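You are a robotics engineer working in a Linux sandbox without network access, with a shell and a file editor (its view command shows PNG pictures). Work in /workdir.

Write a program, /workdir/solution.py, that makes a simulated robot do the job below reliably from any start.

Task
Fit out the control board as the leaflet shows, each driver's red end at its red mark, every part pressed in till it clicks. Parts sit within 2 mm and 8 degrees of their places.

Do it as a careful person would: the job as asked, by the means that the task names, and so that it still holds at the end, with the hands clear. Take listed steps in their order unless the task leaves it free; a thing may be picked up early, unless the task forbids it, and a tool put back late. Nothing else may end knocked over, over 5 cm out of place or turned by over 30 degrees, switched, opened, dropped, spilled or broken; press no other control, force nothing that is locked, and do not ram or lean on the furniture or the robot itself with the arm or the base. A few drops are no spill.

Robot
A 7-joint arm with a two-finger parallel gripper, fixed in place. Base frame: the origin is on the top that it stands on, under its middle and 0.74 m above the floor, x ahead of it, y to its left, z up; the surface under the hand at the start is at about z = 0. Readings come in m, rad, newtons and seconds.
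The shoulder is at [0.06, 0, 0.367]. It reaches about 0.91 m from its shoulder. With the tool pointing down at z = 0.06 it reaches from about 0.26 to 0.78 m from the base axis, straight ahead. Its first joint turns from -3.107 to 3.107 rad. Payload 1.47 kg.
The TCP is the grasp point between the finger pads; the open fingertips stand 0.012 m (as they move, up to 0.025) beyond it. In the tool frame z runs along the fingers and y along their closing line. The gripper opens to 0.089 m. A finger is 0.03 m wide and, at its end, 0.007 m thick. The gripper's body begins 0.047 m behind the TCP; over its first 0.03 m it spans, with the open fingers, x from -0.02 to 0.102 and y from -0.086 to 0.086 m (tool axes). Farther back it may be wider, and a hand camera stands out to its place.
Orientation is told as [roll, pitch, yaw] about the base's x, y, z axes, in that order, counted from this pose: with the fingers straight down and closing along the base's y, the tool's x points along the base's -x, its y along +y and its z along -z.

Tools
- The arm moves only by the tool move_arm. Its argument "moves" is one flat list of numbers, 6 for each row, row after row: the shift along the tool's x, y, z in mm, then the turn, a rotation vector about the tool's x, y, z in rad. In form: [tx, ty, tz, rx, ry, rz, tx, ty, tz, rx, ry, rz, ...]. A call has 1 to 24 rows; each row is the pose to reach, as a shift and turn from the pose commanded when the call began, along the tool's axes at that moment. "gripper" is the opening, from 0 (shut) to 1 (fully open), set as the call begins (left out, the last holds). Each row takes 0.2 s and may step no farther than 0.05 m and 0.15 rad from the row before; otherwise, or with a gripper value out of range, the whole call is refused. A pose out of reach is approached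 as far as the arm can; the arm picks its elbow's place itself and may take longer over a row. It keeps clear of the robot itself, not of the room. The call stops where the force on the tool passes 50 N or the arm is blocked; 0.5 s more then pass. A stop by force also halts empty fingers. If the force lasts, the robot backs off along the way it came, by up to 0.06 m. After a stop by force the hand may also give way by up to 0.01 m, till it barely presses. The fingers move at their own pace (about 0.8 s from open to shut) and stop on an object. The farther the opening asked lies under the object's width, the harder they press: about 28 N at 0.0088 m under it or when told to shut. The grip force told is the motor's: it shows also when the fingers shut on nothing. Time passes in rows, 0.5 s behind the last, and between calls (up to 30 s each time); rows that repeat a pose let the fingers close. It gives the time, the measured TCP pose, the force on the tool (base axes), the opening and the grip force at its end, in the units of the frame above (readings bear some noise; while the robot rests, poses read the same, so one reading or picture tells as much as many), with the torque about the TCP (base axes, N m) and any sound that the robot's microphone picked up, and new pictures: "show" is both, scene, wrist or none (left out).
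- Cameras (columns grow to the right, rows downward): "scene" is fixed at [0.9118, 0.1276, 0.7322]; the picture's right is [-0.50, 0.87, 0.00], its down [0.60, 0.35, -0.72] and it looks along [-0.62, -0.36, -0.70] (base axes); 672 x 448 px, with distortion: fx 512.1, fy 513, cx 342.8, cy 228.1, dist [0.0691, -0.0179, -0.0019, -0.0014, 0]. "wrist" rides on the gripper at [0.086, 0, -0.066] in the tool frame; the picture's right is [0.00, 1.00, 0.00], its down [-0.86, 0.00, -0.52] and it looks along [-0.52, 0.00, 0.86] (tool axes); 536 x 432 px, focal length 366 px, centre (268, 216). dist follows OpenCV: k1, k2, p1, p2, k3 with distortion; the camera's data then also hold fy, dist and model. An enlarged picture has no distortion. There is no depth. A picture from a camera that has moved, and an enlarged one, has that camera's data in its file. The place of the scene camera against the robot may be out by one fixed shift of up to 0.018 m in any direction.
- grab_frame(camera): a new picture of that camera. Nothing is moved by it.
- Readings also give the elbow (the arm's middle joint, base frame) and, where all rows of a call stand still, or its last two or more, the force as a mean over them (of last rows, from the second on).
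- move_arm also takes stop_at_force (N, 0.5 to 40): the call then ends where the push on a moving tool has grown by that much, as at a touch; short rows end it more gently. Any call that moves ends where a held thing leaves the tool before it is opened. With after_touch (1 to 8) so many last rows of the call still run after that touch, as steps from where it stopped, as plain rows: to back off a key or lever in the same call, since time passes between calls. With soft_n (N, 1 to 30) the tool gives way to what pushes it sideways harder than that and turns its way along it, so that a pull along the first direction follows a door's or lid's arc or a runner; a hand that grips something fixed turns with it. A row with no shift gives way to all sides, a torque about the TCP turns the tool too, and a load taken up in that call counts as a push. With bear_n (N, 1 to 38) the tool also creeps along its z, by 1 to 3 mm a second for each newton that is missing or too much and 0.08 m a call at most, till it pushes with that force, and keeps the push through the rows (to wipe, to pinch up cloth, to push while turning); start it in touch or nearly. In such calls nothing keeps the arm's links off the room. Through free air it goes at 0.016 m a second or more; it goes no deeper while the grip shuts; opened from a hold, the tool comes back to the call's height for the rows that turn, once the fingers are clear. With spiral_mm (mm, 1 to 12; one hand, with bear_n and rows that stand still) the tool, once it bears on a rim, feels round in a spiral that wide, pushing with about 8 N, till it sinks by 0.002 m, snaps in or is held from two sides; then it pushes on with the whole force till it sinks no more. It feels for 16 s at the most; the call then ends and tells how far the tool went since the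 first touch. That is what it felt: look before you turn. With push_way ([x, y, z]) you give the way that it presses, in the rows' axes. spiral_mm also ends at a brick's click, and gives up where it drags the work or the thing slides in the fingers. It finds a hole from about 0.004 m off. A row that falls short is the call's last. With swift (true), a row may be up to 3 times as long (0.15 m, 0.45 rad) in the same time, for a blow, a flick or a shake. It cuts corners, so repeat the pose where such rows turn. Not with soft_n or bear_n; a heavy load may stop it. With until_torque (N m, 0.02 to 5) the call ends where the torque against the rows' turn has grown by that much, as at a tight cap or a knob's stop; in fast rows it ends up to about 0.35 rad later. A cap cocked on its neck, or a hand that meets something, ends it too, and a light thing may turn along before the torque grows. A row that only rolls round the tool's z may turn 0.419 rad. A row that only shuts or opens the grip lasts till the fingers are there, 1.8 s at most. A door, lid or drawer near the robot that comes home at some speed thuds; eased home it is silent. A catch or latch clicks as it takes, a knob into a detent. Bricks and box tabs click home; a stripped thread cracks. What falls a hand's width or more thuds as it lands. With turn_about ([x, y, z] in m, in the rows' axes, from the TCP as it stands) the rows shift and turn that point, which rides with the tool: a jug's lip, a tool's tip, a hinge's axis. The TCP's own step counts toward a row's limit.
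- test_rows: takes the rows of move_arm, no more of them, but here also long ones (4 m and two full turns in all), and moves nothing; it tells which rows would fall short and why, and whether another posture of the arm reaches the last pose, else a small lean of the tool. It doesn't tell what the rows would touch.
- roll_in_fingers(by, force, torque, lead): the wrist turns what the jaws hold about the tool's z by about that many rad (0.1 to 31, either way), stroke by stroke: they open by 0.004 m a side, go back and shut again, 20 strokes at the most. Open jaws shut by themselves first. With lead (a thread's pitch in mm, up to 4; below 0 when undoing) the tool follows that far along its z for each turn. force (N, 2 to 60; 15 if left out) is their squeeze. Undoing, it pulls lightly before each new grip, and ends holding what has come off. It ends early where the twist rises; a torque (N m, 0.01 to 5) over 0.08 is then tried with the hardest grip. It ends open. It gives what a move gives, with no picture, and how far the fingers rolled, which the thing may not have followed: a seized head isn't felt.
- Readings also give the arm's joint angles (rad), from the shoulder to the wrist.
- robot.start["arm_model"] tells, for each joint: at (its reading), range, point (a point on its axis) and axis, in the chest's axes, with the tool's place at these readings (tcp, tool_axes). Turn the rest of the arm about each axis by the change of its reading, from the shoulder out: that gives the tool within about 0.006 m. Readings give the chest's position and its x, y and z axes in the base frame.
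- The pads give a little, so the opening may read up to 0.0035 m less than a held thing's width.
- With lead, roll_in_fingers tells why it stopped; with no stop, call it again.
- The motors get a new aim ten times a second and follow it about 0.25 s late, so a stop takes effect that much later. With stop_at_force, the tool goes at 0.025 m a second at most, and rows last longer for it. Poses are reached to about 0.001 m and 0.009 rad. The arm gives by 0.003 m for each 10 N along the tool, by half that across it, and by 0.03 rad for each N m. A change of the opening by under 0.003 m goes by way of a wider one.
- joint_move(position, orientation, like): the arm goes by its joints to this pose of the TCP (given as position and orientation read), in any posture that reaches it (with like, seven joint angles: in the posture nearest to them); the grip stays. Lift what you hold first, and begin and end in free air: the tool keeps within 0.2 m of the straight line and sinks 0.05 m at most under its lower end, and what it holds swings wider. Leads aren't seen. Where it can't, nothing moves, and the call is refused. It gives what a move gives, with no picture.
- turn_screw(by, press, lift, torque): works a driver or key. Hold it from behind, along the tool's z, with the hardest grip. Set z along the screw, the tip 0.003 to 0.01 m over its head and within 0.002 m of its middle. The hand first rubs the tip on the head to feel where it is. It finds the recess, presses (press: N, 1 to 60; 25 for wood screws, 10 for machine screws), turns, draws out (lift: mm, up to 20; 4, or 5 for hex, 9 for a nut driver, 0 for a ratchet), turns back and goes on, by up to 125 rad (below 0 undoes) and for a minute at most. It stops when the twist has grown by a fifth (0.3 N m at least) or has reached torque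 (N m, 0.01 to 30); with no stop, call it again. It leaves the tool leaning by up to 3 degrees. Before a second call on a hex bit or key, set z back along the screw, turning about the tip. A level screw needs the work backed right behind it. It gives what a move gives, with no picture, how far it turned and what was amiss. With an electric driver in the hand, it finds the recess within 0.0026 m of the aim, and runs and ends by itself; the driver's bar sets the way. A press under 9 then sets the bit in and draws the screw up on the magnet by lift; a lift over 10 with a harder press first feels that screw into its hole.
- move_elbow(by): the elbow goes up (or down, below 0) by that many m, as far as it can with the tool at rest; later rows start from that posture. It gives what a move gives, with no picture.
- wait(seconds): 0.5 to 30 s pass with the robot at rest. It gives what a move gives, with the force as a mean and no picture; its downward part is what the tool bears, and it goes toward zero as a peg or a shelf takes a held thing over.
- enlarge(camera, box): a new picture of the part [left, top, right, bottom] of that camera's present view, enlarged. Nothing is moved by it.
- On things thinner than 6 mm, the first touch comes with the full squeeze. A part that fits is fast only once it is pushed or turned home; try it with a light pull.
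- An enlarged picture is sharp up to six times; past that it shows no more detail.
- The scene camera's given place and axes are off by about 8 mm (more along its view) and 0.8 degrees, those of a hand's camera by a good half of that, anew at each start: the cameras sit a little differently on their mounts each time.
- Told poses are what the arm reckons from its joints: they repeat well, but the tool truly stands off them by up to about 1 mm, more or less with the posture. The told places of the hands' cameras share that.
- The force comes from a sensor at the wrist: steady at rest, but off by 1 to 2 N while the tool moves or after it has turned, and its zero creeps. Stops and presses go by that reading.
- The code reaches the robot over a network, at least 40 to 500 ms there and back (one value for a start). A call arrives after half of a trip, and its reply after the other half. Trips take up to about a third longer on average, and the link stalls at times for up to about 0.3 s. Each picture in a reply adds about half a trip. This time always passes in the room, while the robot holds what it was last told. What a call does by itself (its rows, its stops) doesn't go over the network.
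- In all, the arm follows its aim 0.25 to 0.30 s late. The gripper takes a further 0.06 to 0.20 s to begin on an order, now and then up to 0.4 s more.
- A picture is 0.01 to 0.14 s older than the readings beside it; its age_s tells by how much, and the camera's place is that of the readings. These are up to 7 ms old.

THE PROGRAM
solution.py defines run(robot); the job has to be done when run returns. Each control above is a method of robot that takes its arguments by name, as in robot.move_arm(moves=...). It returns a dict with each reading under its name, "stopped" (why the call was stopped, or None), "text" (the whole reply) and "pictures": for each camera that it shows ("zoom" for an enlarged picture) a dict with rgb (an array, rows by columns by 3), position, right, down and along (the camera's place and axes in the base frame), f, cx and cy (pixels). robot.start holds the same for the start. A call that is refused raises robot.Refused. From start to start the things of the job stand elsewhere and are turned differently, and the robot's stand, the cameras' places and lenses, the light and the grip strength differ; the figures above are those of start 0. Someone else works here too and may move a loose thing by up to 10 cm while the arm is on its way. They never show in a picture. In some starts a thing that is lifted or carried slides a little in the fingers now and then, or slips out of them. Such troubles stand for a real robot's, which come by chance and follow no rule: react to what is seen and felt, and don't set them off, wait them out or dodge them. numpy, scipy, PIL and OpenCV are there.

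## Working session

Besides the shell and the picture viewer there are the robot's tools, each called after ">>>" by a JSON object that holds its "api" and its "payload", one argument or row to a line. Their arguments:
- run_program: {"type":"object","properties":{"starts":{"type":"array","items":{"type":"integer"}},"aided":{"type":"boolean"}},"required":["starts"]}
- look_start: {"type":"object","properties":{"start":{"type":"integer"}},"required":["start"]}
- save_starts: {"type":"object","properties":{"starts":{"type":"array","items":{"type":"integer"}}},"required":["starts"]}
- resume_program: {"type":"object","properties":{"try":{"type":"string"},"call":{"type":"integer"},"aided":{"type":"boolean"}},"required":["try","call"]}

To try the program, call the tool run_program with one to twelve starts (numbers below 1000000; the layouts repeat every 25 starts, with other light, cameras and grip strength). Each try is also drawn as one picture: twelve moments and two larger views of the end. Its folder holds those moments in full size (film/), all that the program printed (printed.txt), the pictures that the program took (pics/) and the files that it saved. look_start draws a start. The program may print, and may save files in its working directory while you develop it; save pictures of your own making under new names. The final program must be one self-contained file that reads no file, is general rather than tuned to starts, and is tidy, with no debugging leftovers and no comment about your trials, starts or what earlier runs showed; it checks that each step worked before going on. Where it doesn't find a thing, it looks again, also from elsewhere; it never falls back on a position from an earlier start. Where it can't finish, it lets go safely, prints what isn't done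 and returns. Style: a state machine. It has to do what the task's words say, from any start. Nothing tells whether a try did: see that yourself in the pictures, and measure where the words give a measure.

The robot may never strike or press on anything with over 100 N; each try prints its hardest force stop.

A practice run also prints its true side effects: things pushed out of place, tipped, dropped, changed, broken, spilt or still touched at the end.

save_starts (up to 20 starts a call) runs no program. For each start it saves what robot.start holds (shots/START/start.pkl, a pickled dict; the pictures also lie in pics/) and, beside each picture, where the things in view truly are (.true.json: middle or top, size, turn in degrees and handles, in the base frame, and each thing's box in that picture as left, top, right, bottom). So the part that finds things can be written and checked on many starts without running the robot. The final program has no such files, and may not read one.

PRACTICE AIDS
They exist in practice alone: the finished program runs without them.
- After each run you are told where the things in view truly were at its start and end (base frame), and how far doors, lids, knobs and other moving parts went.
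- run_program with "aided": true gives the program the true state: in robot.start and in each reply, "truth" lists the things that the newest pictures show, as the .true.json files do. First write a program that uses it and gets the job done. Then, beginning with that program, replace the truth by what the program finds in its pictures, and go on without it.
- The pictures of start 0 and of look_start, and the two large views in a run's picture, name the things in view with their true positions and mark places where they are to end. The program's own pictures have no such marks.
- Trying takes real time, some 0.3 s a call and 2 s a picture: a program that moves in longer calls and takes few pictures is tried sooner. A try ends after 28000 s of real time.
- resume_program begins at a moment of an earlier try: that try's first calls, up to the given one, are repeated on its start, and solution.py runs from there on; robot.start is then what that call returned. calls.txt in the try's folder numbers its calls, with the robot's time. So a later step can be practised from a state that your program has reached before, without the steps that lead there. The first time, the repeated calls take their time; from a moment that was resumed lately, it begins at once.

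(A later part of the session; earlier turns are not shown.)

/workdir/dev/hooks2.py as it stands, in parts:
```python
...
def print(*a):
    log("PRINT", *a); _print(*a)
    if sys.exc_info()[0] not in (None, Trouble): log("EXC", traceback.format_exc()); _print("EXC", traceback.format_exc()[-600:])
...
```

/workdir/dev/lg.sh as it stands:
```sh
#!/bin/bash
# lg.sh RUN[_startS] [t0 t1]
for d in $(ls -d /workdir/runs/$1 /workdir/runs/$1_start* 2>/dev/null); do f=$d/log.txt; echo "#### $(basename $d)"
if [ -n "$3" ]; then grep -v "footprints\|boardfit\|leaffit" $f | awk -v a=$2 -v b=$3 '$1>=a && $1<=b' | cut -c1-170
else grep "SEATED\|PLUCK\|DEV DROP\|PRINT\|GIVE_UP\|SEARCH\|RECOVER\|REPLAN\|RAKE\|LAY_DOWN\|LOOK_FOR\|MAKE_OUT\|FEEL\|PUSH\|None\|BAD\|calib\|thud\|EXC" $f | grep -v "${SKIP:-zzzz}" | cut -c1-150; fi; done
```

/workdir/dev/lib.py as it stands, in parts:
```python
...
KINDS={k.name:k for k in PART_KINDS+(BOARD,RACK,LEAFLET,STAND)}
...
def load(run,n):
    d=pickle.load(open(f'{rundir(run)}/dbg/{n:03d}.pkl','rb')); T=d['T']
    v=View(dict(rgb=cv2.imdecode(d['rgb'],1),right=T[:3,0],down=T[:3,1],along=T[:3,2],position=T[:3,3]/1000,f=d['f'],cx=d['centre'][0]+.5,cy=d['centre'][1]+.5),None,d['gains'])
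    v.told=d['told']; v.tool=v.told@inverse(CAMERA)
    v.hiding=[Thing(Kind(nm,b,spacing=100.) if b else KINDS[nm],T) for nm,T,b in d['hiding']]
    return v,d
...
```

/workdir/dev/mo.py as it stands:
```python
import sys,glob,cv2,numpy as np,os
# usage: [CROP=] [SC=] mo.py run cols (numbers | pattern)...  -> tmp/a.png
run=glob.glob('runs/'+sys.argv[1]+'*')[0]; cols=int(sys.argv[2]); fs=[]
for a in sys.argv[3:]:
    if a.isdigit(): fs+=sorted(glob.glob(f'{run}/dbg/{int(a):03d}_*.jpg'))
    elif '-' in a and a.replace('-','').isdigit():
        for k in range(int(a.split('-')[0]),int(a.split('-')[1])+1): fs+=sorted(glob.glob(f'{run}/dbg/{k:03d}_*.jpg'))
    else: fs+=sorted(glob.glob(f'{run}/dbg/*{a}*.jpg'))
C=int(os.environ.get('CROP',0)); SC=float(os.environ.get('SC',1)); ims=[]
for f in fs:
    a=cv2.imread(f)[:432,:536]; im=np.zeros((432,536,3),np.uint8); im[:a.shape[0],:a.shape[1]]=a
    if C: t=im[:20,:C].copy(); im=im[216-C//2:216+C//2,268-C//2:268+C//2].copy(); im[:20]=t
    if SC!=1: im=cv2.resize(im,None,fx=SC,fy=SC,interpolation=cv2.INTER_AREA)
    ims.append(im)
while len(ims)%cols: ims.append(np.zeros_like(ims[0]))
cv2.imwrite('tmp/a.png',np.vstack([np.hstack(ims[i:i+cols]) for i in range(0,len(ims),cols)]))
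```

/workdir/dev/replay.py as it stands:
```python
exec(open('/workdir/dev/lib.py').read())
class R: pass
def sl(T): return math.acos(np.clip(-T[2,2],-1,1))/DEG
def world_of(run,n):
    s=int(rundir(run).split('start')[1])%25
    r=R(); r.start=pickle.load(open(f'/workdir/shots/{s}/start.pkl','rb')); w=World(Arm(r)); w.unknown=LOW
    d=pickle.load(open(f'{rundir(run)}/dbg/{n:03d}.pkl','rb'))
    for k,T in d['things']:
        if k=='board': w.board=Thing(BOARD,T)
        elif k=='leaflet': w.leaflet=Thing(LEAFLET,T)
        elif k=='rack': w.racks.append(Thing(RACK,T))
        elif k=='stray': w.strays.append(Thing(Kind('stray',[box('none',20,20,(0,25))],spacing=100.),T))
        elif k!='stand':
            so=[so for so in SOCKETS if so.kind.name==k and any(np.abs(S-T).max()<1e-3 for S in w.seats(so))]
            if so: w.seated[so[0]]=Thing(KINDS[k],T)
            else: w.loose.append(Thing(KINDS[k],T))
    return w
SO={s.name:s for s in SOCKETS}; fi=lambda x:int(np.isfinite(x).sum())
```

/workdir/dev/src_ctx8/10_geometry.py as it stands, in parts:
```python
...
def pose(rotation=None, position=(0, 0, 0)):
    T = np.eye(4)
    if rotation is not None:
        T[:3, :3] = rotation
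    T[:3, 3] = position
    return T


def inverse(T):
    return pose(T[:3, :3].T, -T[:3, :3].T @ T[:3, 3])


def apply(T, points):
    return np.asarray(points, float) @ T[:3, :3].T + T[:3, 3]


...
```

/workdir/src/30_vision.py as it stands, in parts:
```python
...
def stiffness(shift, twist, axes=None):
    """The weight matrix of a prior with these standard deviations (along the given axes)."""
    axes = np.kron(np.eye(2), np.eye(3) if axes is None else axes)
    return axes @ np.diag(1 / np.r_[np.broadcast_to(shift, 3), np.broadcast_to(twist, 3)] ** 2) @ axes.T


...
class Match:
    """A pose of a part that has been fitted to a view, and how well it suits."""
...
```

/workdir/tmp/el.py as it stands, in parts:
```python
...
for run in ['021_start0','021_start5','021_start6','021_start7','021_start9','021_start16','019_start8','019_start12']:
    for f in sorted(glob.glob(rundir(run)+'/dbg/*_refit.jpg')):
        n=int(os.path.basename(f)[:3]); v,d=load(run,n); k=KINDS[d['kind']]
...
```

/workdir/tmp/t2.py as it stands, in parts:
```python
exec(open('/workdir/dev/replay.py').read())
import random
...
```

View /workdir/runs/025_start43/film.png

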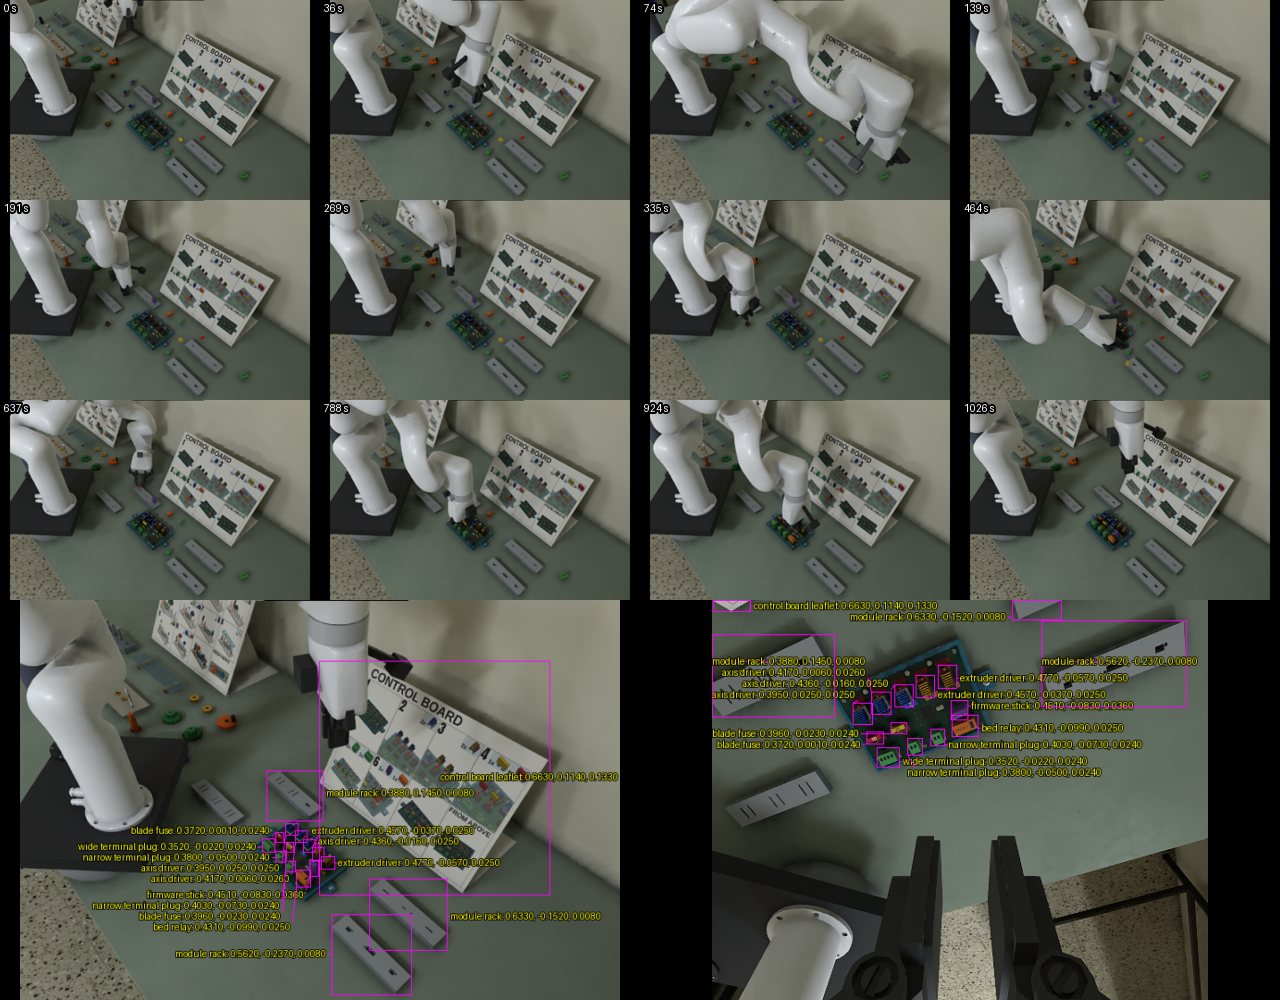

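```bash
cd /workdir && dev/lg.sh 025_start43 249 331; dev/lg.sh 025_start43 880 975
```

```text
#### 025_start43
  249   plan axis driver w13.9 slant 0>0 final True to [416.   3.  19.] grip [ 0.   1.6 31.9] 1.2s
  249 == REACH Y t180
  253   refit #48 q 0.92 s 0.91 [-0.10 0.69 -0.62 | -0.2 0.3 -0.1]
  255   refit #49 q 0.90 s 0.90 [-0.03 0.23 0.34 | -0.0 0.0 0.1]
  257    fingers 0.0 -> 14.0 F [-0.1  0.1  0.1] 28.4
  259 == BRING Y t198
  260   grip #50 q 0.87 s 0.83  change [0.08 -1.08 0.14 | -0.1 -0.0 0.0] w 14.0 
  260 == REPLAN Y t198
  261   plan axis driver w13.9 slant -1>0 final True to [416.   3.  19.] grip [-0.3 -0.9 31.8] 1.1s
  261 == BRING Y t198
  263   grip #51 q 0.87 s 0.83  change [-0.01 -0.00 0.01 | -0.0 0.0 -0.0] w 14.0 
  270   grip #52 q 0.87 s 0.84  change [0.01 -0.02 -0.04 | -0.0 0.2 0.0] w 14.0 
  273   #53 board here [-0.23 0.40 0.18 | 0.0 -0.1 0.1]
  275 == ALIGN Y t210
  276   #54 board here [0.06 0.34 0.18 | 0.0 -0.1 0.1]
  277   grip #55 q 0.88 s 0.85  change [-0.09 -0.01 0.09 | -0.0 -0.2 0.0] w 14.0 OFF [0.19 -0.61 9.08 | 0.1 -0.3 -0.1]
  279   grip #56 q 0.90 s 0.85  change [0.02 -0.00 -0.07 | -0.0 -0.2 0.0] w 14.0 OFF [-0.13 0.46 8.23 | -0.2 -0.2 -0.2]
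  280   grip #57 q 0.88 s 0.85  change [-0.00 -0.00 0.04 | 0.0 0.2 -0.0] w 14.0 OFF [0.64 0.12 8.08 | -0.2 0.0 -0.1]
  282   grip #58 q 0.89 s 0.84  change [-0.02 0.00 -0.02 | -0.0 -0.3 0.0] w 14.0 OFF [0.06 -0.81 7.94 | -0.2 -0.3 -0.1]
  283 == PRESS Y t216
  285    PRESS 4 at [0.11 0.03 5.79 | 0.1 0.2 0.4] w 14.0
  286    PRESS 7 at [0.39 0.32 5.79 | 0.1 0.2 0.4] w 14.0
  289    PRESS 11 at [0.49 0.90 0.09 | 0.5 -0.1 -0.2] w 14.0
  291    PRESS 15 at [0.58 0.56 -0.41 | 0.3 0.1 0.0] w 14.0
  291 == FEEL Y t227
  293   grip #67 q 0.83 s 0.78  change [-0.00 -0.01 -0.05 | 0.1 -0.2 0.1] w 14.0 OFF [1.01 0.10 -0.35 | 0.2 -0.1 -0.1]
  295   #68 board here [-0.05 0.10 0.07 | -0.0 -0.1 0.1]
  298    ! t233 [416.2   3.7  52.9] F [ 0.7 -0.6  2.2] stopped in row 3: force
  298 == ALIGN Y t234
  300   #69 board here [0.05 0.32 -0.02 | -0.1 -0.1 0.1]
  302   grip #78 q 0.84 s 0.79  change [0.03 0.03 -0.04 | -0.1 0.1 0.2] w 14.0 OFF [0.68 -0.28 1.96 | 0.1 -0.3 -0.4]
  303    ! t237 [416.4   3.9  52.9] F [ 0.9 -0.8  0.3] stopped in row 2: force
  306   grip #87 q 0.85 s 0.80  change [0.03 0.01 -0.03 | -0.0 0.0 0.0] w 14.0 OFF [0.61 -0.01 2.43 | 0.2 -0.3 -0.4]
  307    ! t240 [416.4   3.8  53.7] F [0.5 0.  0.5] stopped in row 2: force
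  309   grip #88 q 0.86 s 0.82  change [-0.01 -0.00 0.01 | 0.0 -0.0 0.1] w 14.0 OFF [0.41 -0.16 3.08 | 0.0 0.1 -0.3]
  310    ! t243 [416.5   3.6  54.1] F [ 0.2 -2.3  0.1] stopped in row 2: force
  311   grip #89 q 0.87 s 0.84  change [-0.05 -0.00 0.05 | 0.0 -0.0 0.1] w 14.0 OFF [0.61 -0.37 3.89 | 0.0 -0.4 -0.2]
  312 == PRESS Y t245
  314    PRESS 4 at [-0.97 0.10 5.26 | -0.3 0.4 0.6] w 14.0
  315    PRESS 7 at [-0.90 0.46 3.76 | -0.3 0.4 0.6] w 14.0
  317    PRESS 11 at [-0.91 0.50 1.16 | -0.1 0.3 0.7] w 14.0
  317 == FEEL Y t252
  320   grip #98 q 0.83 s 0.77  change [0.01 -0.04 -0.00 | 0.2 0.1 -0.2] w 14.0 OFF [-0.43 0.23 1.09 | -0.3 0.3 0.8]
  323   #99 board here [0.16 0.45 0.22 | 0.0 -0.1 0.0]
  325    ! t257 [415.8   4.7  51.8] F [ 0.6 -0.3  2.3] stopped in row 8: force
  325 == RELEASE Y t257
  329   refit #100 q 0.64 s 0.69 [-0.63 0.39 1.48 | -0.4 0.7 1.5]
  330   #101 board here [-0.19 0.17 0.17 | 0.0 -0.0 -0.0]
  330 SEATED Y pokes 2 carries 1 [-0.47 -0.16 1.32 | -0.8 0.2 1.5] True
  330 == INSPECT Z t260
#### 025_start43
  881 == BRING USB t920
  882   grip #339 q 0.60 s 0.89  change [-0.52 0.03 -0.00 | -0.4 0.1 -0.0] w 8.8 
  886   grip #340 q 0.56 s 0.88  change [0.13 0.16 0.91 | 0.1 0.3 0.0] w 8.8 
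  888   #341 board here [-0.25 0.43 -0.65 | 0.2 -0.1 -0.0]
  889 == ALIGN USB t929
  890   #342 board here [-0.09 0.40 -0.70 | 0.3 -0.1 -0.0]
  891   grip #343 q 0.53 s 0.84  change [1.22 -0.07 0.03 | -0.1 0.1 -0.0] w 8.8 OFF [-1.24 0.20 12.91 | 0.2 0.3 0.1]
  892   grip #344 q 0.54 s 0.90  change [0.32 -0.02 -0.48 | -0.2 -0.2 -0.0] w 8.8 OFF [-1.04 0.04 12.45 | 0.2 -0.2 0.1]
  894   grip #345 q 0.55 s 0.89  change [0.26 -0.00 -0.35 | 0.1 -0.2 -0.1] w 8.8 OFF [-1.30 -0.16 12.97 | 0.1 -0.1 0.1]
  896   grip #346 q 0.54 s 0.86  change [0.13 0.02 -0.26 | -0.1 -0.1 -0.0] w 8.8 OFF [-1.44 -0.21 13.10 | 0.1 0.0 0.2]
  896 == PRESS USB t935
  898    PRESS 4 at [-1.17 -0.14 9.37 | -0.1 0.3 -0.4] w 8.8
  900    PRESS 7 at [-1.38 -0.07 8.47 | -0.1 0.3 -0.3] w 8.8
  900 == FEEL USB t940
  901   grip #347 q 0.53 s 0.82  change [-0.17 -0.02 -0.02 | 0.2 -1.1 0.0] w 8.8 OFF [-1.95 0.06 8.66 | -0.2 -0.9 0.0]
  902   #348 board here [-0.10 0.20 -0.74 | 0.3 -0.1 -0.0]
  904 == ALIGN USB t945
  905   #349 board here [-0.41 0.19 -0.79 | 0.3 -0.2 -0.1]
  906   grip #350 q 0.53 s 0.85  change [0.19 -0.01 0.10 | 0.0 1.2 0.0] w 8.8 OFF [-1.68 -0.13 11.70 | -0.1 1.5 -0.1]
  907   grip #351 q 0.52 s 0.84  change [0.03 0.01 -0.01 | -0.1 0.4 -0.0] w 8.8 OFF [-1.17 -0.23 13.29 | 0.1 1.0 -0.2]
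  909   grip #352 q 0.54 s 0.89  change [0.01 0.01 -0.02 | -0.1 -0.1 -0.0] w 8.8 OFF [-1.37 -0.17 12.94 | -0.2 0.1 -0.1]
  910   grip #353 q 0.54 s 0.90  change [0.02 0.01 -0.04 | -0.0 0.0 -0.0] w 8.8 OFF [-1.32 -0.60 13.20 | 0.1 0.3 -0.1]
  911 == PRESS USB t950
  913    PRESS 4 at [-1.07 -0.62 8.92 | -0.0 0.3 -0.2] w 8.8
  913 == FEEL USB t954
  915   grip #370 q 0.58 s 0.92  change [-0.06 -0.03 -0.07 | 0.3 -0.5 0.0] w 8.8 OFF [-2.13 -0.25 8.77 | -0.2 -0.1 -0.2]
  917   #371 board here [-0.21 0.22 -0.68 | 0.3 -0.1 -0.0]
  919 == ALIGN USB t960
  920   #372 board here [-0.03 0.34 -0.64 | 0.2 -0.1 -0.0]
  920   grip #373 q 0.53 s 0.83  change [0.10 0.01 -0.03 | -0.1 0.6 -0.0] w 8.8 OFF [-1.32 -0.12 12.97 | 0.1 1.1 -0.0]
  922   grip #374 q 0.56 s 0.91  change [-0.04 0.01 0.07 | -0.1 -0.3 -0.0] w 8.8 OFF [-1.02 0.06 13.25 | -0.2 0.3 -0.1]
  923   grip #375 q 0.56 s 0.94  change [0.06 0.02 -0.04 | -0.1 0.1 -0.1] w 8.8 OFF [-1.06 0.10 13.34 | -0.0 0.5 -0.1]
  924   grip #376 q 0.57 s 0.94  change [-0.01 0.02 -0.02 | -0.1 -0.1 -0.0] w 8.8 OFF [-1.05 0.12 13.46 | 0.1 0.4 -0.1]
  925 == PRESS USB t966
  926    PRESS 4 at [-0.03 -0.14 13.97 | -0.0 0.2 -0.1] w 8.8
  926 == FEEL USB t967
  927   grip #377 q 0.56 s 0.92  change [-0.02 0.01 0.06 | -0.0 -0.1 -0.0] w 8.8 OFF [-0.94 0.12 13.71 | 0.1 0.3 -0.1]
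  928   #378 board here [-0.21 0.27 -0.65 | 0.3 -0.1 -0.0]
  929 == ALIGN USB t972
  930   #379 board here [-0.36 0.30 -0.86 | 0.2 -0.1 -0.0]
  931   grip #380 q 0.53 s 0.82  change [-0.14 -0.01 0.06 | 0.1 -0.6 -0.0] w 8.8 OFF [-1.81 0.02 11.55 | 0.0 0.1 -0.1]
  933   grip #381 q 0.54 s 0.86  change [-0.11 0.01 0.05 | -0.0 -0.7 -0.0] w 8.8 OFF [-1.70 0.03 11.49 | 0.0 -0.7 -0.1]
  934   grip #382 q 0.54 s 0.84  change [0.04 0.02 0.02 | -0.1 0.7 -0.0] w 8.8 OFF [-1.52 -0.23 11.72 | 0.0 1.2 -0.2]
  935   grip #383 q 0.54 s 0.87  change [0.03 -0.03 0.00 | 0.2 0.1 0.0] w 8.8 OFF [-1.87 -0.38 11.38 | -0.2 0.3 0.2]
  936 == PRESS USB t977
  937    PRESS 4 at [-1.01 -0.23 10.35 | -0.1 0.7 -0.1] w 8.8
  937 == FEEL USB t979
  938   grip #384 q 0.52 s 0.81  change [-0.02 -0.01 -0.03 | 0.0 -0.4 -0.0] w 8.8 OFF [-1.70 -0.16 10.10 | -0.3 0.2 -0.2]
  939   #385 board here [-0.18 0.28 -0.64 | 0.2 -0.2 -0.1]
  941 == ALIGN USB t984
  942   #386 board here [-0.12 0.23 -0.51 | 0.3 -0.1 -0.0]
  942   grip #387 q 0.54 s 0.85  change [0.14 -0.02 -0.02 | -0.1 0.8 0.0] w 8.8 OFF [-1.04 -0.00 13.07 | 0.0 1.0 0.3]
  944   grip #388 q 0.55 s 0.92  change [0.18 -0.02 -0.22 | 0.1 0.5 0.0] w 8.8 OFF [-1.17 -0.03 13.15 | -0.2 0.9 0.1]
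  945   grip #389 q 0.54 s 0.89  change [-0.05 -0.01 0.09 | 0.1 -0.0 -0.0] w 8.8 OFF [-1.00 0.02 13.29 | -0.2 0.3 0.1]
  946   grip #390 q 0.54 s 0.90  change [-0.03 -0.01 0.06 | 0.0 0.1 0.1] w 8.8 OFF [-0.96 -0.01 13.34 | -0.2 0.3 0.0]
  947 == PRESS USB t990
  948    PRESS 4 at [-1.13 -0.32 11.64 | -0.1 0.2 0.0] w 8.8
  948 == FEEL USB t992
  949   grip #391 q 0.53 s 0.87  change [0.04 -0.01 0.16 | -0.0 1.2 -0.0] w 8.8 OFF [-1.77 0.13 11.96 | 0.0 1.8 -0.0]
  950   #392 board here [-0.22 0.07 -0.74 | 0.3 -0.1 -0.0]
  951 == ALIGN USB t996
  952   #393 board here [-0.25 0.04 -0.63 | 0.2 -0.1 -0.0]
  954   grip #402 q 0.54 s 0.87  change [-0.04 0.02 -0.02 | 0.2 -0.1 0.0] w 8.8 OFF [-0.23 0.82 13.85 | 0.2 -0.2 -0.1]
  956   grip #403 q 0.53 s 0.83  change [-0.76 0.07 1.09 | 0.2 0.0 0.1] w 8.8 OFF [-0.32 -0.23 12.55 | 0.0 -0.2 -0.2]
  958   grip #412 q 0.55 s 0.87  change [-0.05 -0.04 0.02 | -0.1 -0.6 -0.0] w 8.8 OFF [-0.73 0.48 13.65 | 0.1 -0.8 -0.2]
  959   grip #413 q 0.56 s 0.91  change [0.40 -0.04 -0.71 | -0.3 -1.0 0.0] w 8.8 OFF [-1.01 -0.28 14.40 | 0.4 -1.1 0.3]
  960 == PRESS USB t1005
  962    PRESS 4 at [-0.62 -0.28 8.83 | -0.1 -0.1 -0.2] w 8.8
  964    PRESS 7 at [-1.18 -0.38 7.62 | 0.0 -0.3 -0.2] w 8.8
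  966    ! t1015 [449.8 -83.2  65. ] F [ 1.7 -0.2  0.7] heard: snap stopped in row 14: force
  966    PRESS 11 at [-1.05 -0.45 3.72 | -0.1 -0.3 -0.2] w 8.8
  967    PRESS 9.0 at [-1.05 -0.45 3.72 | -0.1 -0.3 -0.2] w 8.8
  967 CLICK USB cam -1 [1.05 0.44 3.72 | 0.1 0.3 -0.2] pokes 5
  967 == RELEASE USB t1017
  969   refit #414 q 0.86 s 0.90 [1.10 -1.21 2.84 | 0.5 -0.3 0.0]
  971   refit #415 q 0.73 s 0.72 [1.56 0.66 0.40 | 0.7 -2.3 0.5]
  972   #416 board here [0.17 -0.04 -0.14 | 0.0 0.0 -0.0]
  972 SEATED USB pokes 5 carries 1 [-0.50 -1.47 0.54 | -2.1 1.2 0.5] True
  972 == FINISH USB t1023
  973 PRINT All parts are fitted.
```

```bash
cd /workdir && python3 dev/mo.py 025_start43 4 49 50 55 100 339 343 346 377; head -c 1500 runs/025_start43/calls.txt; grep -n "" runs/025_start43/calls.txt | awk -F'[ :]+' '1' | sed -n 625,650p | cut -c1-200
```

```text
1 1.4 s move_arm
2 4.5 s joint_move
3 4.7 s grab_frame
4 5.2 s enlarge
5 8.5 s joint_move
6 8.7 s grab_frame
7 11.1 s joint_move
8 11.3 s enlarge
9 13.5 s joint_move
10 13.6 s enlarge
11 17.1 s joint_move
12 17.3 s enlarge
13 19.9 s joint_move
14 20.0 s enlarge
15 23.7 s joint_move
16 23.9 s enlarge
17 26.4 s joint_move
18 26.6 s enlarge
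19 29.6 s joint_move
20 29.9 s grab_frame
21 30.5 s enlarge
22 33.3 s enlarge
23 34.4 s enlarge
24 35.7 s enlarge
25 37.6 s enlarge
26 39.5 s enlarge
27 40.9 s enlarge
28 43.0 s enlarge
29 44.2 s enlarge
30 48.1 s joint_move
31 48.5 s grab_frame
32 49.1 s enlarge
33 52.4 s joint_move
34 52.6 s grab_frame
35 53.2 s enlarge
36 61.0 s enlarge
37 65.3 s enlarge
38 67.6 s enlarge
39 70.9 s joint_move
40 71.1 s grab_frame
41 74.2 s joint_move
42 74.3 s grab_frame
43 77.8 s joint_move
44 78.0 s grab_frame
45 78.7 s enlarge
46 91.3 s enlarge
47 97.8 s enlarge
48 101.3 s enlarge
49 115.9 s joint_move
50 116.1 s grab_frame
51 118.9 s joint_move
52 119.1 s grab_frame
53 124.2 s joint_move
54 124.3 s grab_frame
55 125.0 s enlarge
56 131.2 s joint_move
57 131.4 s grab_frame
58 133.7 s joint_move
59 133.9 s grab_frame
60 134.4 s enlarge
61 138.7 s move_arm
62 142.6 s joint_move
63 142.8 s enlarge
64 145.9 s move_arm
65 146.1 s enlarge
66 148.0 s move_arm
67 149.2 s wait
68 150.9 s move_arm
69 152.6 s move_arm
70 152.8 s enlarge
71 154.3 s joint_move
72 154.5 s enlarge
73 157.0 s move_arm
74 157.2 s enlarge
75 157.4 s enlarge
76 159.4 s move_arm
77 159.6 s 625:625 947.8 s move_arm
626:626 948.0 s enlarge
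627:627 949.1 s move_arm
628:628 949.3 s enlarge
629:629 950.4 s move_arm
630:630 953.6 s move_arm
631:631 954.8 s wait
632:632 955.0 s enlarge
633:633 957.0 s enlarge
634:634 957.3 s enlarge
635:635 958.8 s move_arm
636:636 960.0 s move_arm
637:637 960.2 s enlarge
638:638 960.5 s enlarge
639:639 960.9 s enlarge
640:640 962.0 s move_arm
641:641 962.1 s enlarge
642:642 963.2 s move_arm
643:643 963.4 s enlarge
644:644 964.5 s move_arm
645:645 964.7 s enlarge
646:646 965.8 s move_arm
647:647 967.3 s move_arm
648:648 968.5 s wait
649:649 968.6 s enlarge
650:650 969.0 s enlarge
```

View /workdir/tmp/a.png

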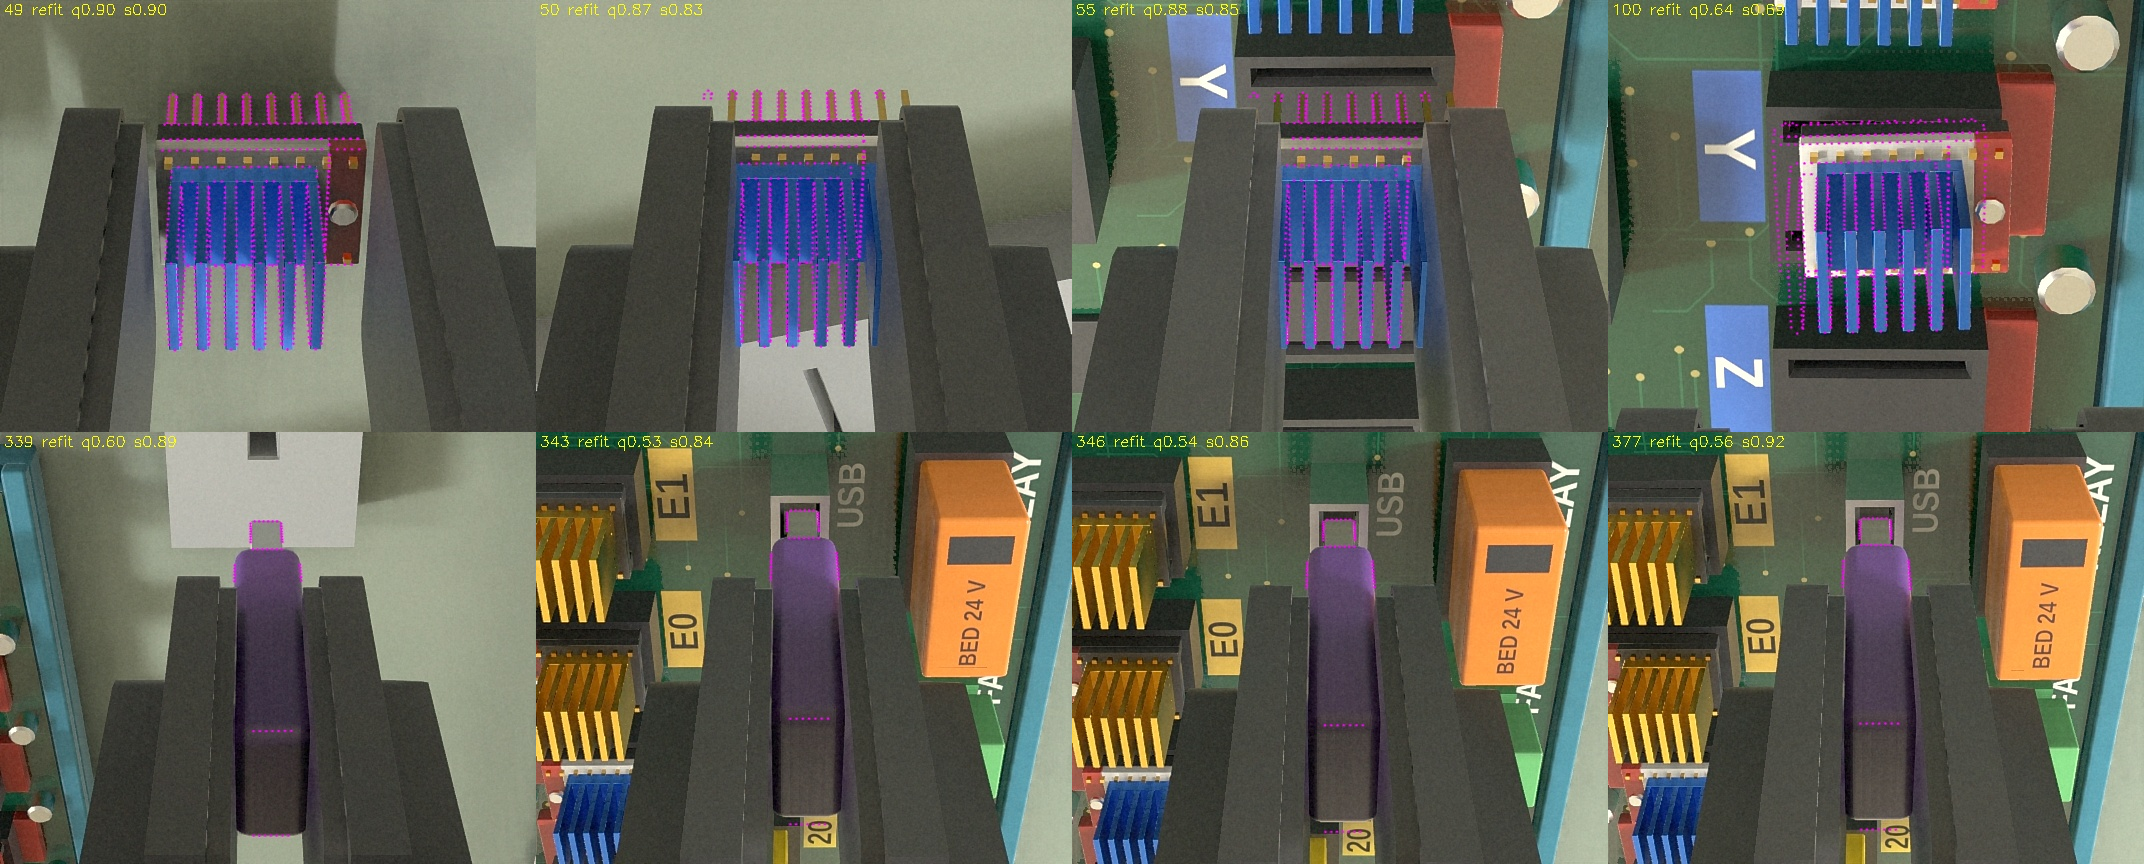

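```bash
cd /workdir && export OMP_NUM_THREADS=1 OPENBLAS_NUM_THREADS=1 && cat > dev/fintest.py <<'E'
exec(open('/workdir/dev/replay.py').read())
out=[]
for f in sorted(glob.glob('runs/%s/dbg/*_refit.jpg'%sys.argv[1])):
    run,n=f.split('/')[1],int(f.split('/')[-1].split('_')[0])
    d=pickle.load(open(f.replace('_refit.jpg','.pkl'),'rb'))
    if 'driver' not in d['kind']: continue
    v,d=load(run,n); k=KINDS[d['kind']]; pr=stiffness(2.0,.02)
    ms=[Match(k,d['pose']@pose(position=(0,y,0)),v,pr,(0.8,.5,.35),limit=900) for y in (0,-2.57,2.57)]
    o=max(ms[1:],key=lambda m:m.merit); m=ms[0]
    held=np.linalg.norm(apply(inverse(v.tool),m.T[:3,3]))<45
    out.append((m.merit-o.merit,m.found-o.found,m.support-o.support,m.area-o.area,held))
    if m.merit-o.merit<12: print(run,n,'held' if held else '',' '.join('m%.0f f%.0f s%.2f a%.0f |'%(x.merit,x.found,x.support,x.area) for x in (m,o)),'ax %.1f'%abs(v.tool[:3,1]@m.T[:3,1]),flush=True)
out=np.array(out); print(len(out)); print(np.percentile(out[:,:4],[1,5,25,50],axis=0))
E
(timeout 500 python3 dev/fintest.py '025_start4[238]' > tmp/o1.txt &  timeout 500 python3 dev/fintest.py '025_start[234][567]' > tmp/o2.txt; wait); cat tmp/o1.txt tmp/o2.txt | cut -c1-130 | head -90
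```

```text
025_start42 60  m-265 f0 s0.00 a-265 | m-265 f0 s0.00 a-265 | ax 0.0
025_start42 99 held m266 f66 s0.60 a180 | m295 f71 s0.76 a188 | ax 0.0
025_start42 100 held m268 f68 s0.63 a178 | m296 f73 s0.77 a188 | ax 0.0
025_start42 103 held m182 f26 s0.35 a135 | m234 f42 s0.45 a171 | ax 0.0
025_start42 104 held m193 f32 s0.43 a135 | m306 f80 s0.84 a188 | ax 0.0
025_start42 105 held m228 f42 s0.53 a156 | m302 f77 s0.81 a188 | ax 0.0
025_start43 50 held m274 f301 s0.84 a139 | m294 f303 s0.91 a148 | ax 1.0
025_start43 51 held m272 f299 s0.83 a138 | m294 f304 s0.91 a148 | ax 1.0
025_start43 52 held m273 f307 s0.86 a135 | m294 f309 s0.91 a148 | ax 1.0
025_start43 55 held m260 f306 s0.86 a121 | m284 f316 s0.92 a136 | ax 1.0
025_start43 56 held m263 f308 s0.87 a123 | m284 f313 s0.91 a137 | ax 1.0
025_start43 57 held m263 f308 s0.86 a125 | m286 f314 s0.92 a138 | ax 1.0
025_start43 58 held m261 f304 s0.86 a122 | m283 f314 s0.92 a135 | ax 1.0
025_start43 59 held m263 f222 s0.80 a136 | m288 f228 s0.87 a151 | ax 1.0
025_start43 60 held m264 f222 s0.80 a137 | m289 f228 s0.87 a151 | ax 1.0
025_start43 61 held m201 f184 s0.68 a93 | m217 f187 s0.72 a103 | ax 1.0
025_start43 62 held m201 f185 s0.68 a94 | m217 f188 s0.72 a103 | ax 1.0
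025_start43 63 held m263 f222 s0.80 a136 | m289 f229 s0.87 a151 | ax 1.0
025_start43 64 held m264 f223 s0.80 a136 | m288 f229 s0.87 a151 | ax 1.0
025_start43 65 held m167 f136 s0.53 a83 | m187 f149 s0.58 a95 | ax 1.0
025_start43 66 held m197 f158 s0.57 a107 | m216 f158 s0.62 a119 | ax 1.0
025_start43 67 held m263 f222 s0.80 a137 | m288 f228 s0.87 a151 | ax 1.0
025_start43 70 held m262 f235 s0.81 a134 | m287 f241 s0.87 a148 | ax 1.0
025_start43 71 held m262 f235 s0.81 a134 | m287 f240 s0.87 a148 | ax 1.0
025_start43 72 held m141 f175 s0.50 a61 | m153 f178 s0.54 a66 | ax 1.0
025_start43 73 held m262 f235 s0.81 a133 | m287 f241 s0.87 a148 | ax 1.0
025_start43 74 held m262 f235 s0.81 a134 | m287 f241 s0.87 a148 | ax 1.0
025_start43 75 held m262 f235 s0.81 a134 | m287 f241 s0.87 a148 | ax 1.0
025_start43 76 held m161 f154 s0.51 a79 | m178 f154 s0.55 a91 | ax 1.0
025_start43 77 held m170 f156 s0.54 a84 | m179 f147 s0.54 a93 | ax 1.0
025_start43 78 held m262 f235 s0.81 a134 | m287 f240 s0.87 a148 | ax 1.0
025_start43 79 held m263 f245 s0.81 a134 | m289 f253 s0.88 a148 | ax 1.0
025_start43 80 held m263 f245 s0.81 a134 | m288 f253 s0.88 a148 | ax 1.0
025_start43 81 held m142 f171 s0.49 a63 | m148 f176 s0.54 a61 | ax 1.0
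025_start43 82 held m263 f245 s0.81 a134 | m289 f254 s0.88 a148 | ax 1.0
025_start43 83 held m263 f245 s0.81 a134 | m288 f253 s0.88 a148 | ax 1.0
025_start43 84 held m263 f245 s0.81 a134 | m288 f253 s0.88 a148 | ax 1.0
025_start43 85 held m163 f163 s0.53 a79 | m174 f158 s0.54 a88 | ax 1.0
025_start43 86 held m167 f157 s0.52 a85 | m207 f169 s0.59 a113 | ax 1.0
025_start43 87 held m263 f246 s0.81 a134 | m288 f253 s0.88 a148 | ax 1.0
025_start43 88 held m268 f263 s0.84 a133 | m292 f267 s0.90 a148 | ax 1.0
025_start43 89 held m269 f276 s0.85 a132 | m293 f278 s0.91 a147 | ax 1.0
025_start43 90 held m262 f224 s0.79 a137 | m288 f232 s0.86 a152 | ax 1.0
025_start43 91 held m263 f225 s0.79 a137 | m288 f232 s0.86 a152 | ax 1.0
025_start43 92 held m147 f178 s0.50 a67 | m158 f179 s0.53 a72 | ax 1.0
025_start43 93 held m262 f224 s0.79 a137 | m288 f232 s0.86 a152 | ax 1.0
025_start43 94 held m262 f224 s0.79 a137 | m288 f232 s0.86 a152 | ax 1.0
025_start43 95 held m195 f167 s0.58 a103 | m215 f167 s0.62 a117 | ax 1.0
025_start43 96 held m166 f151 s0.52 a83 | m184 f153 s0.56 a95 | ax 1.0
025_start43 97 held m175 f152 s0.55 a88 | m186 f143 s0.55 a98 | ax 1.0
025_start43 98 held m263 f224 s0.79 a137 | m288 f232 s0.86 a152 | ax 1.0
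025_start43 100  m225 f275 s0.71 a110 | m355 f326 s0.87 a214 | ax 1.0
025_start48 46 held m134 f152 s0.47 a58 | m127 f156 s0.48 a50 | ax 1.0
025_start48 51 held m125 f148 s0.47 a51 | m123 f151 s0.47 a47 | ax 1.0
025_start48 52 held m94 f145 s0.47 a19 | m92 f148 s0.46 a18 | ax 1.0
025_start48 53 held m138 f146 s0.45 a66 | m128 f152 s0.47 a53 | ax 1.0
025_start48 54 held m140 f152 s0.47 a65 | m131 f158 s0.49 a52 | ax 1.0
193
[[-76.72 -36.19  -0.17 -37.08]
 [-25.94  -8.98  -0.07 -14.87]
 [-10.29  -2.1   -0.02  -5.55]
 [ 30.84  17.91   0.07  19.32]]
025_start35 80 held m38 f85 s0.26 a-4 | m48 f109 s0.31 a-1 | ax 1.0
025_start35 84 held m34 f83 s0.26 a-7 | m42 f107 s0.30 a-7 | ax 1.0
025_start35 85 held m18 f99 s0.33 a-33 | m26 f123 s0.37 a-33 | ax 1.0
025_start35 86 held m-1 f89 s0.30 a-49 | m8 f107 s0.33 a-44 | ax 1.0
025_start35 87 held m3 f82 s0.28 a-41 | m12 f84 s0.27 a-32 | ax 1.0
025_start35 88 held m51 f90 s0.28 a7 | m57 f97 s0.29 a10 | ax 1.0
025_start47 39 held m160 f45 s0.32 a112 | m266 f78 s0.59 a180 | ax 0.0
025_start47 40 held m195 f62 s0.45 a128 | m284 f101 s0.80 a166 | ax 0.0
025_start47 43 held m146 f44 s0.41 a88 | m286 f105 s0.82 a164 | ax 0.0
025_start47 49 held m149 f62 s0.48 a78 | m218 f92 s0.77 a106 | ax 0.0
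025_start47 50 held m132 f69 s0.53 a55 | m202 f71 s0.58 a118 | ax 0.0
025_start47 51 held m135 f61 s0.47 a67 | m222 f94 s0.78 a108 | ax 0.0
025_start47 54 held m99 f38 s0.40 a43 | m191 f68 s0.57 a107 | ax 0.0
025_start47 55 held m158 f62 s0.54 a79 | m150 f51 s0.40 a91 | ax 0.0
025_start47 97 held m158 f131 s0.46 a85 | m147 f139 s0.44 a76 | ax 1.0
146
[[-99.53 -36.59  -0.34 -65.99]
 [ -9.7  -23.66  -0.04 -11.17]
 [ 27.13   6.87   0.06  16.85]
 [ 36.73  19.51   0.09  24.62]]
```

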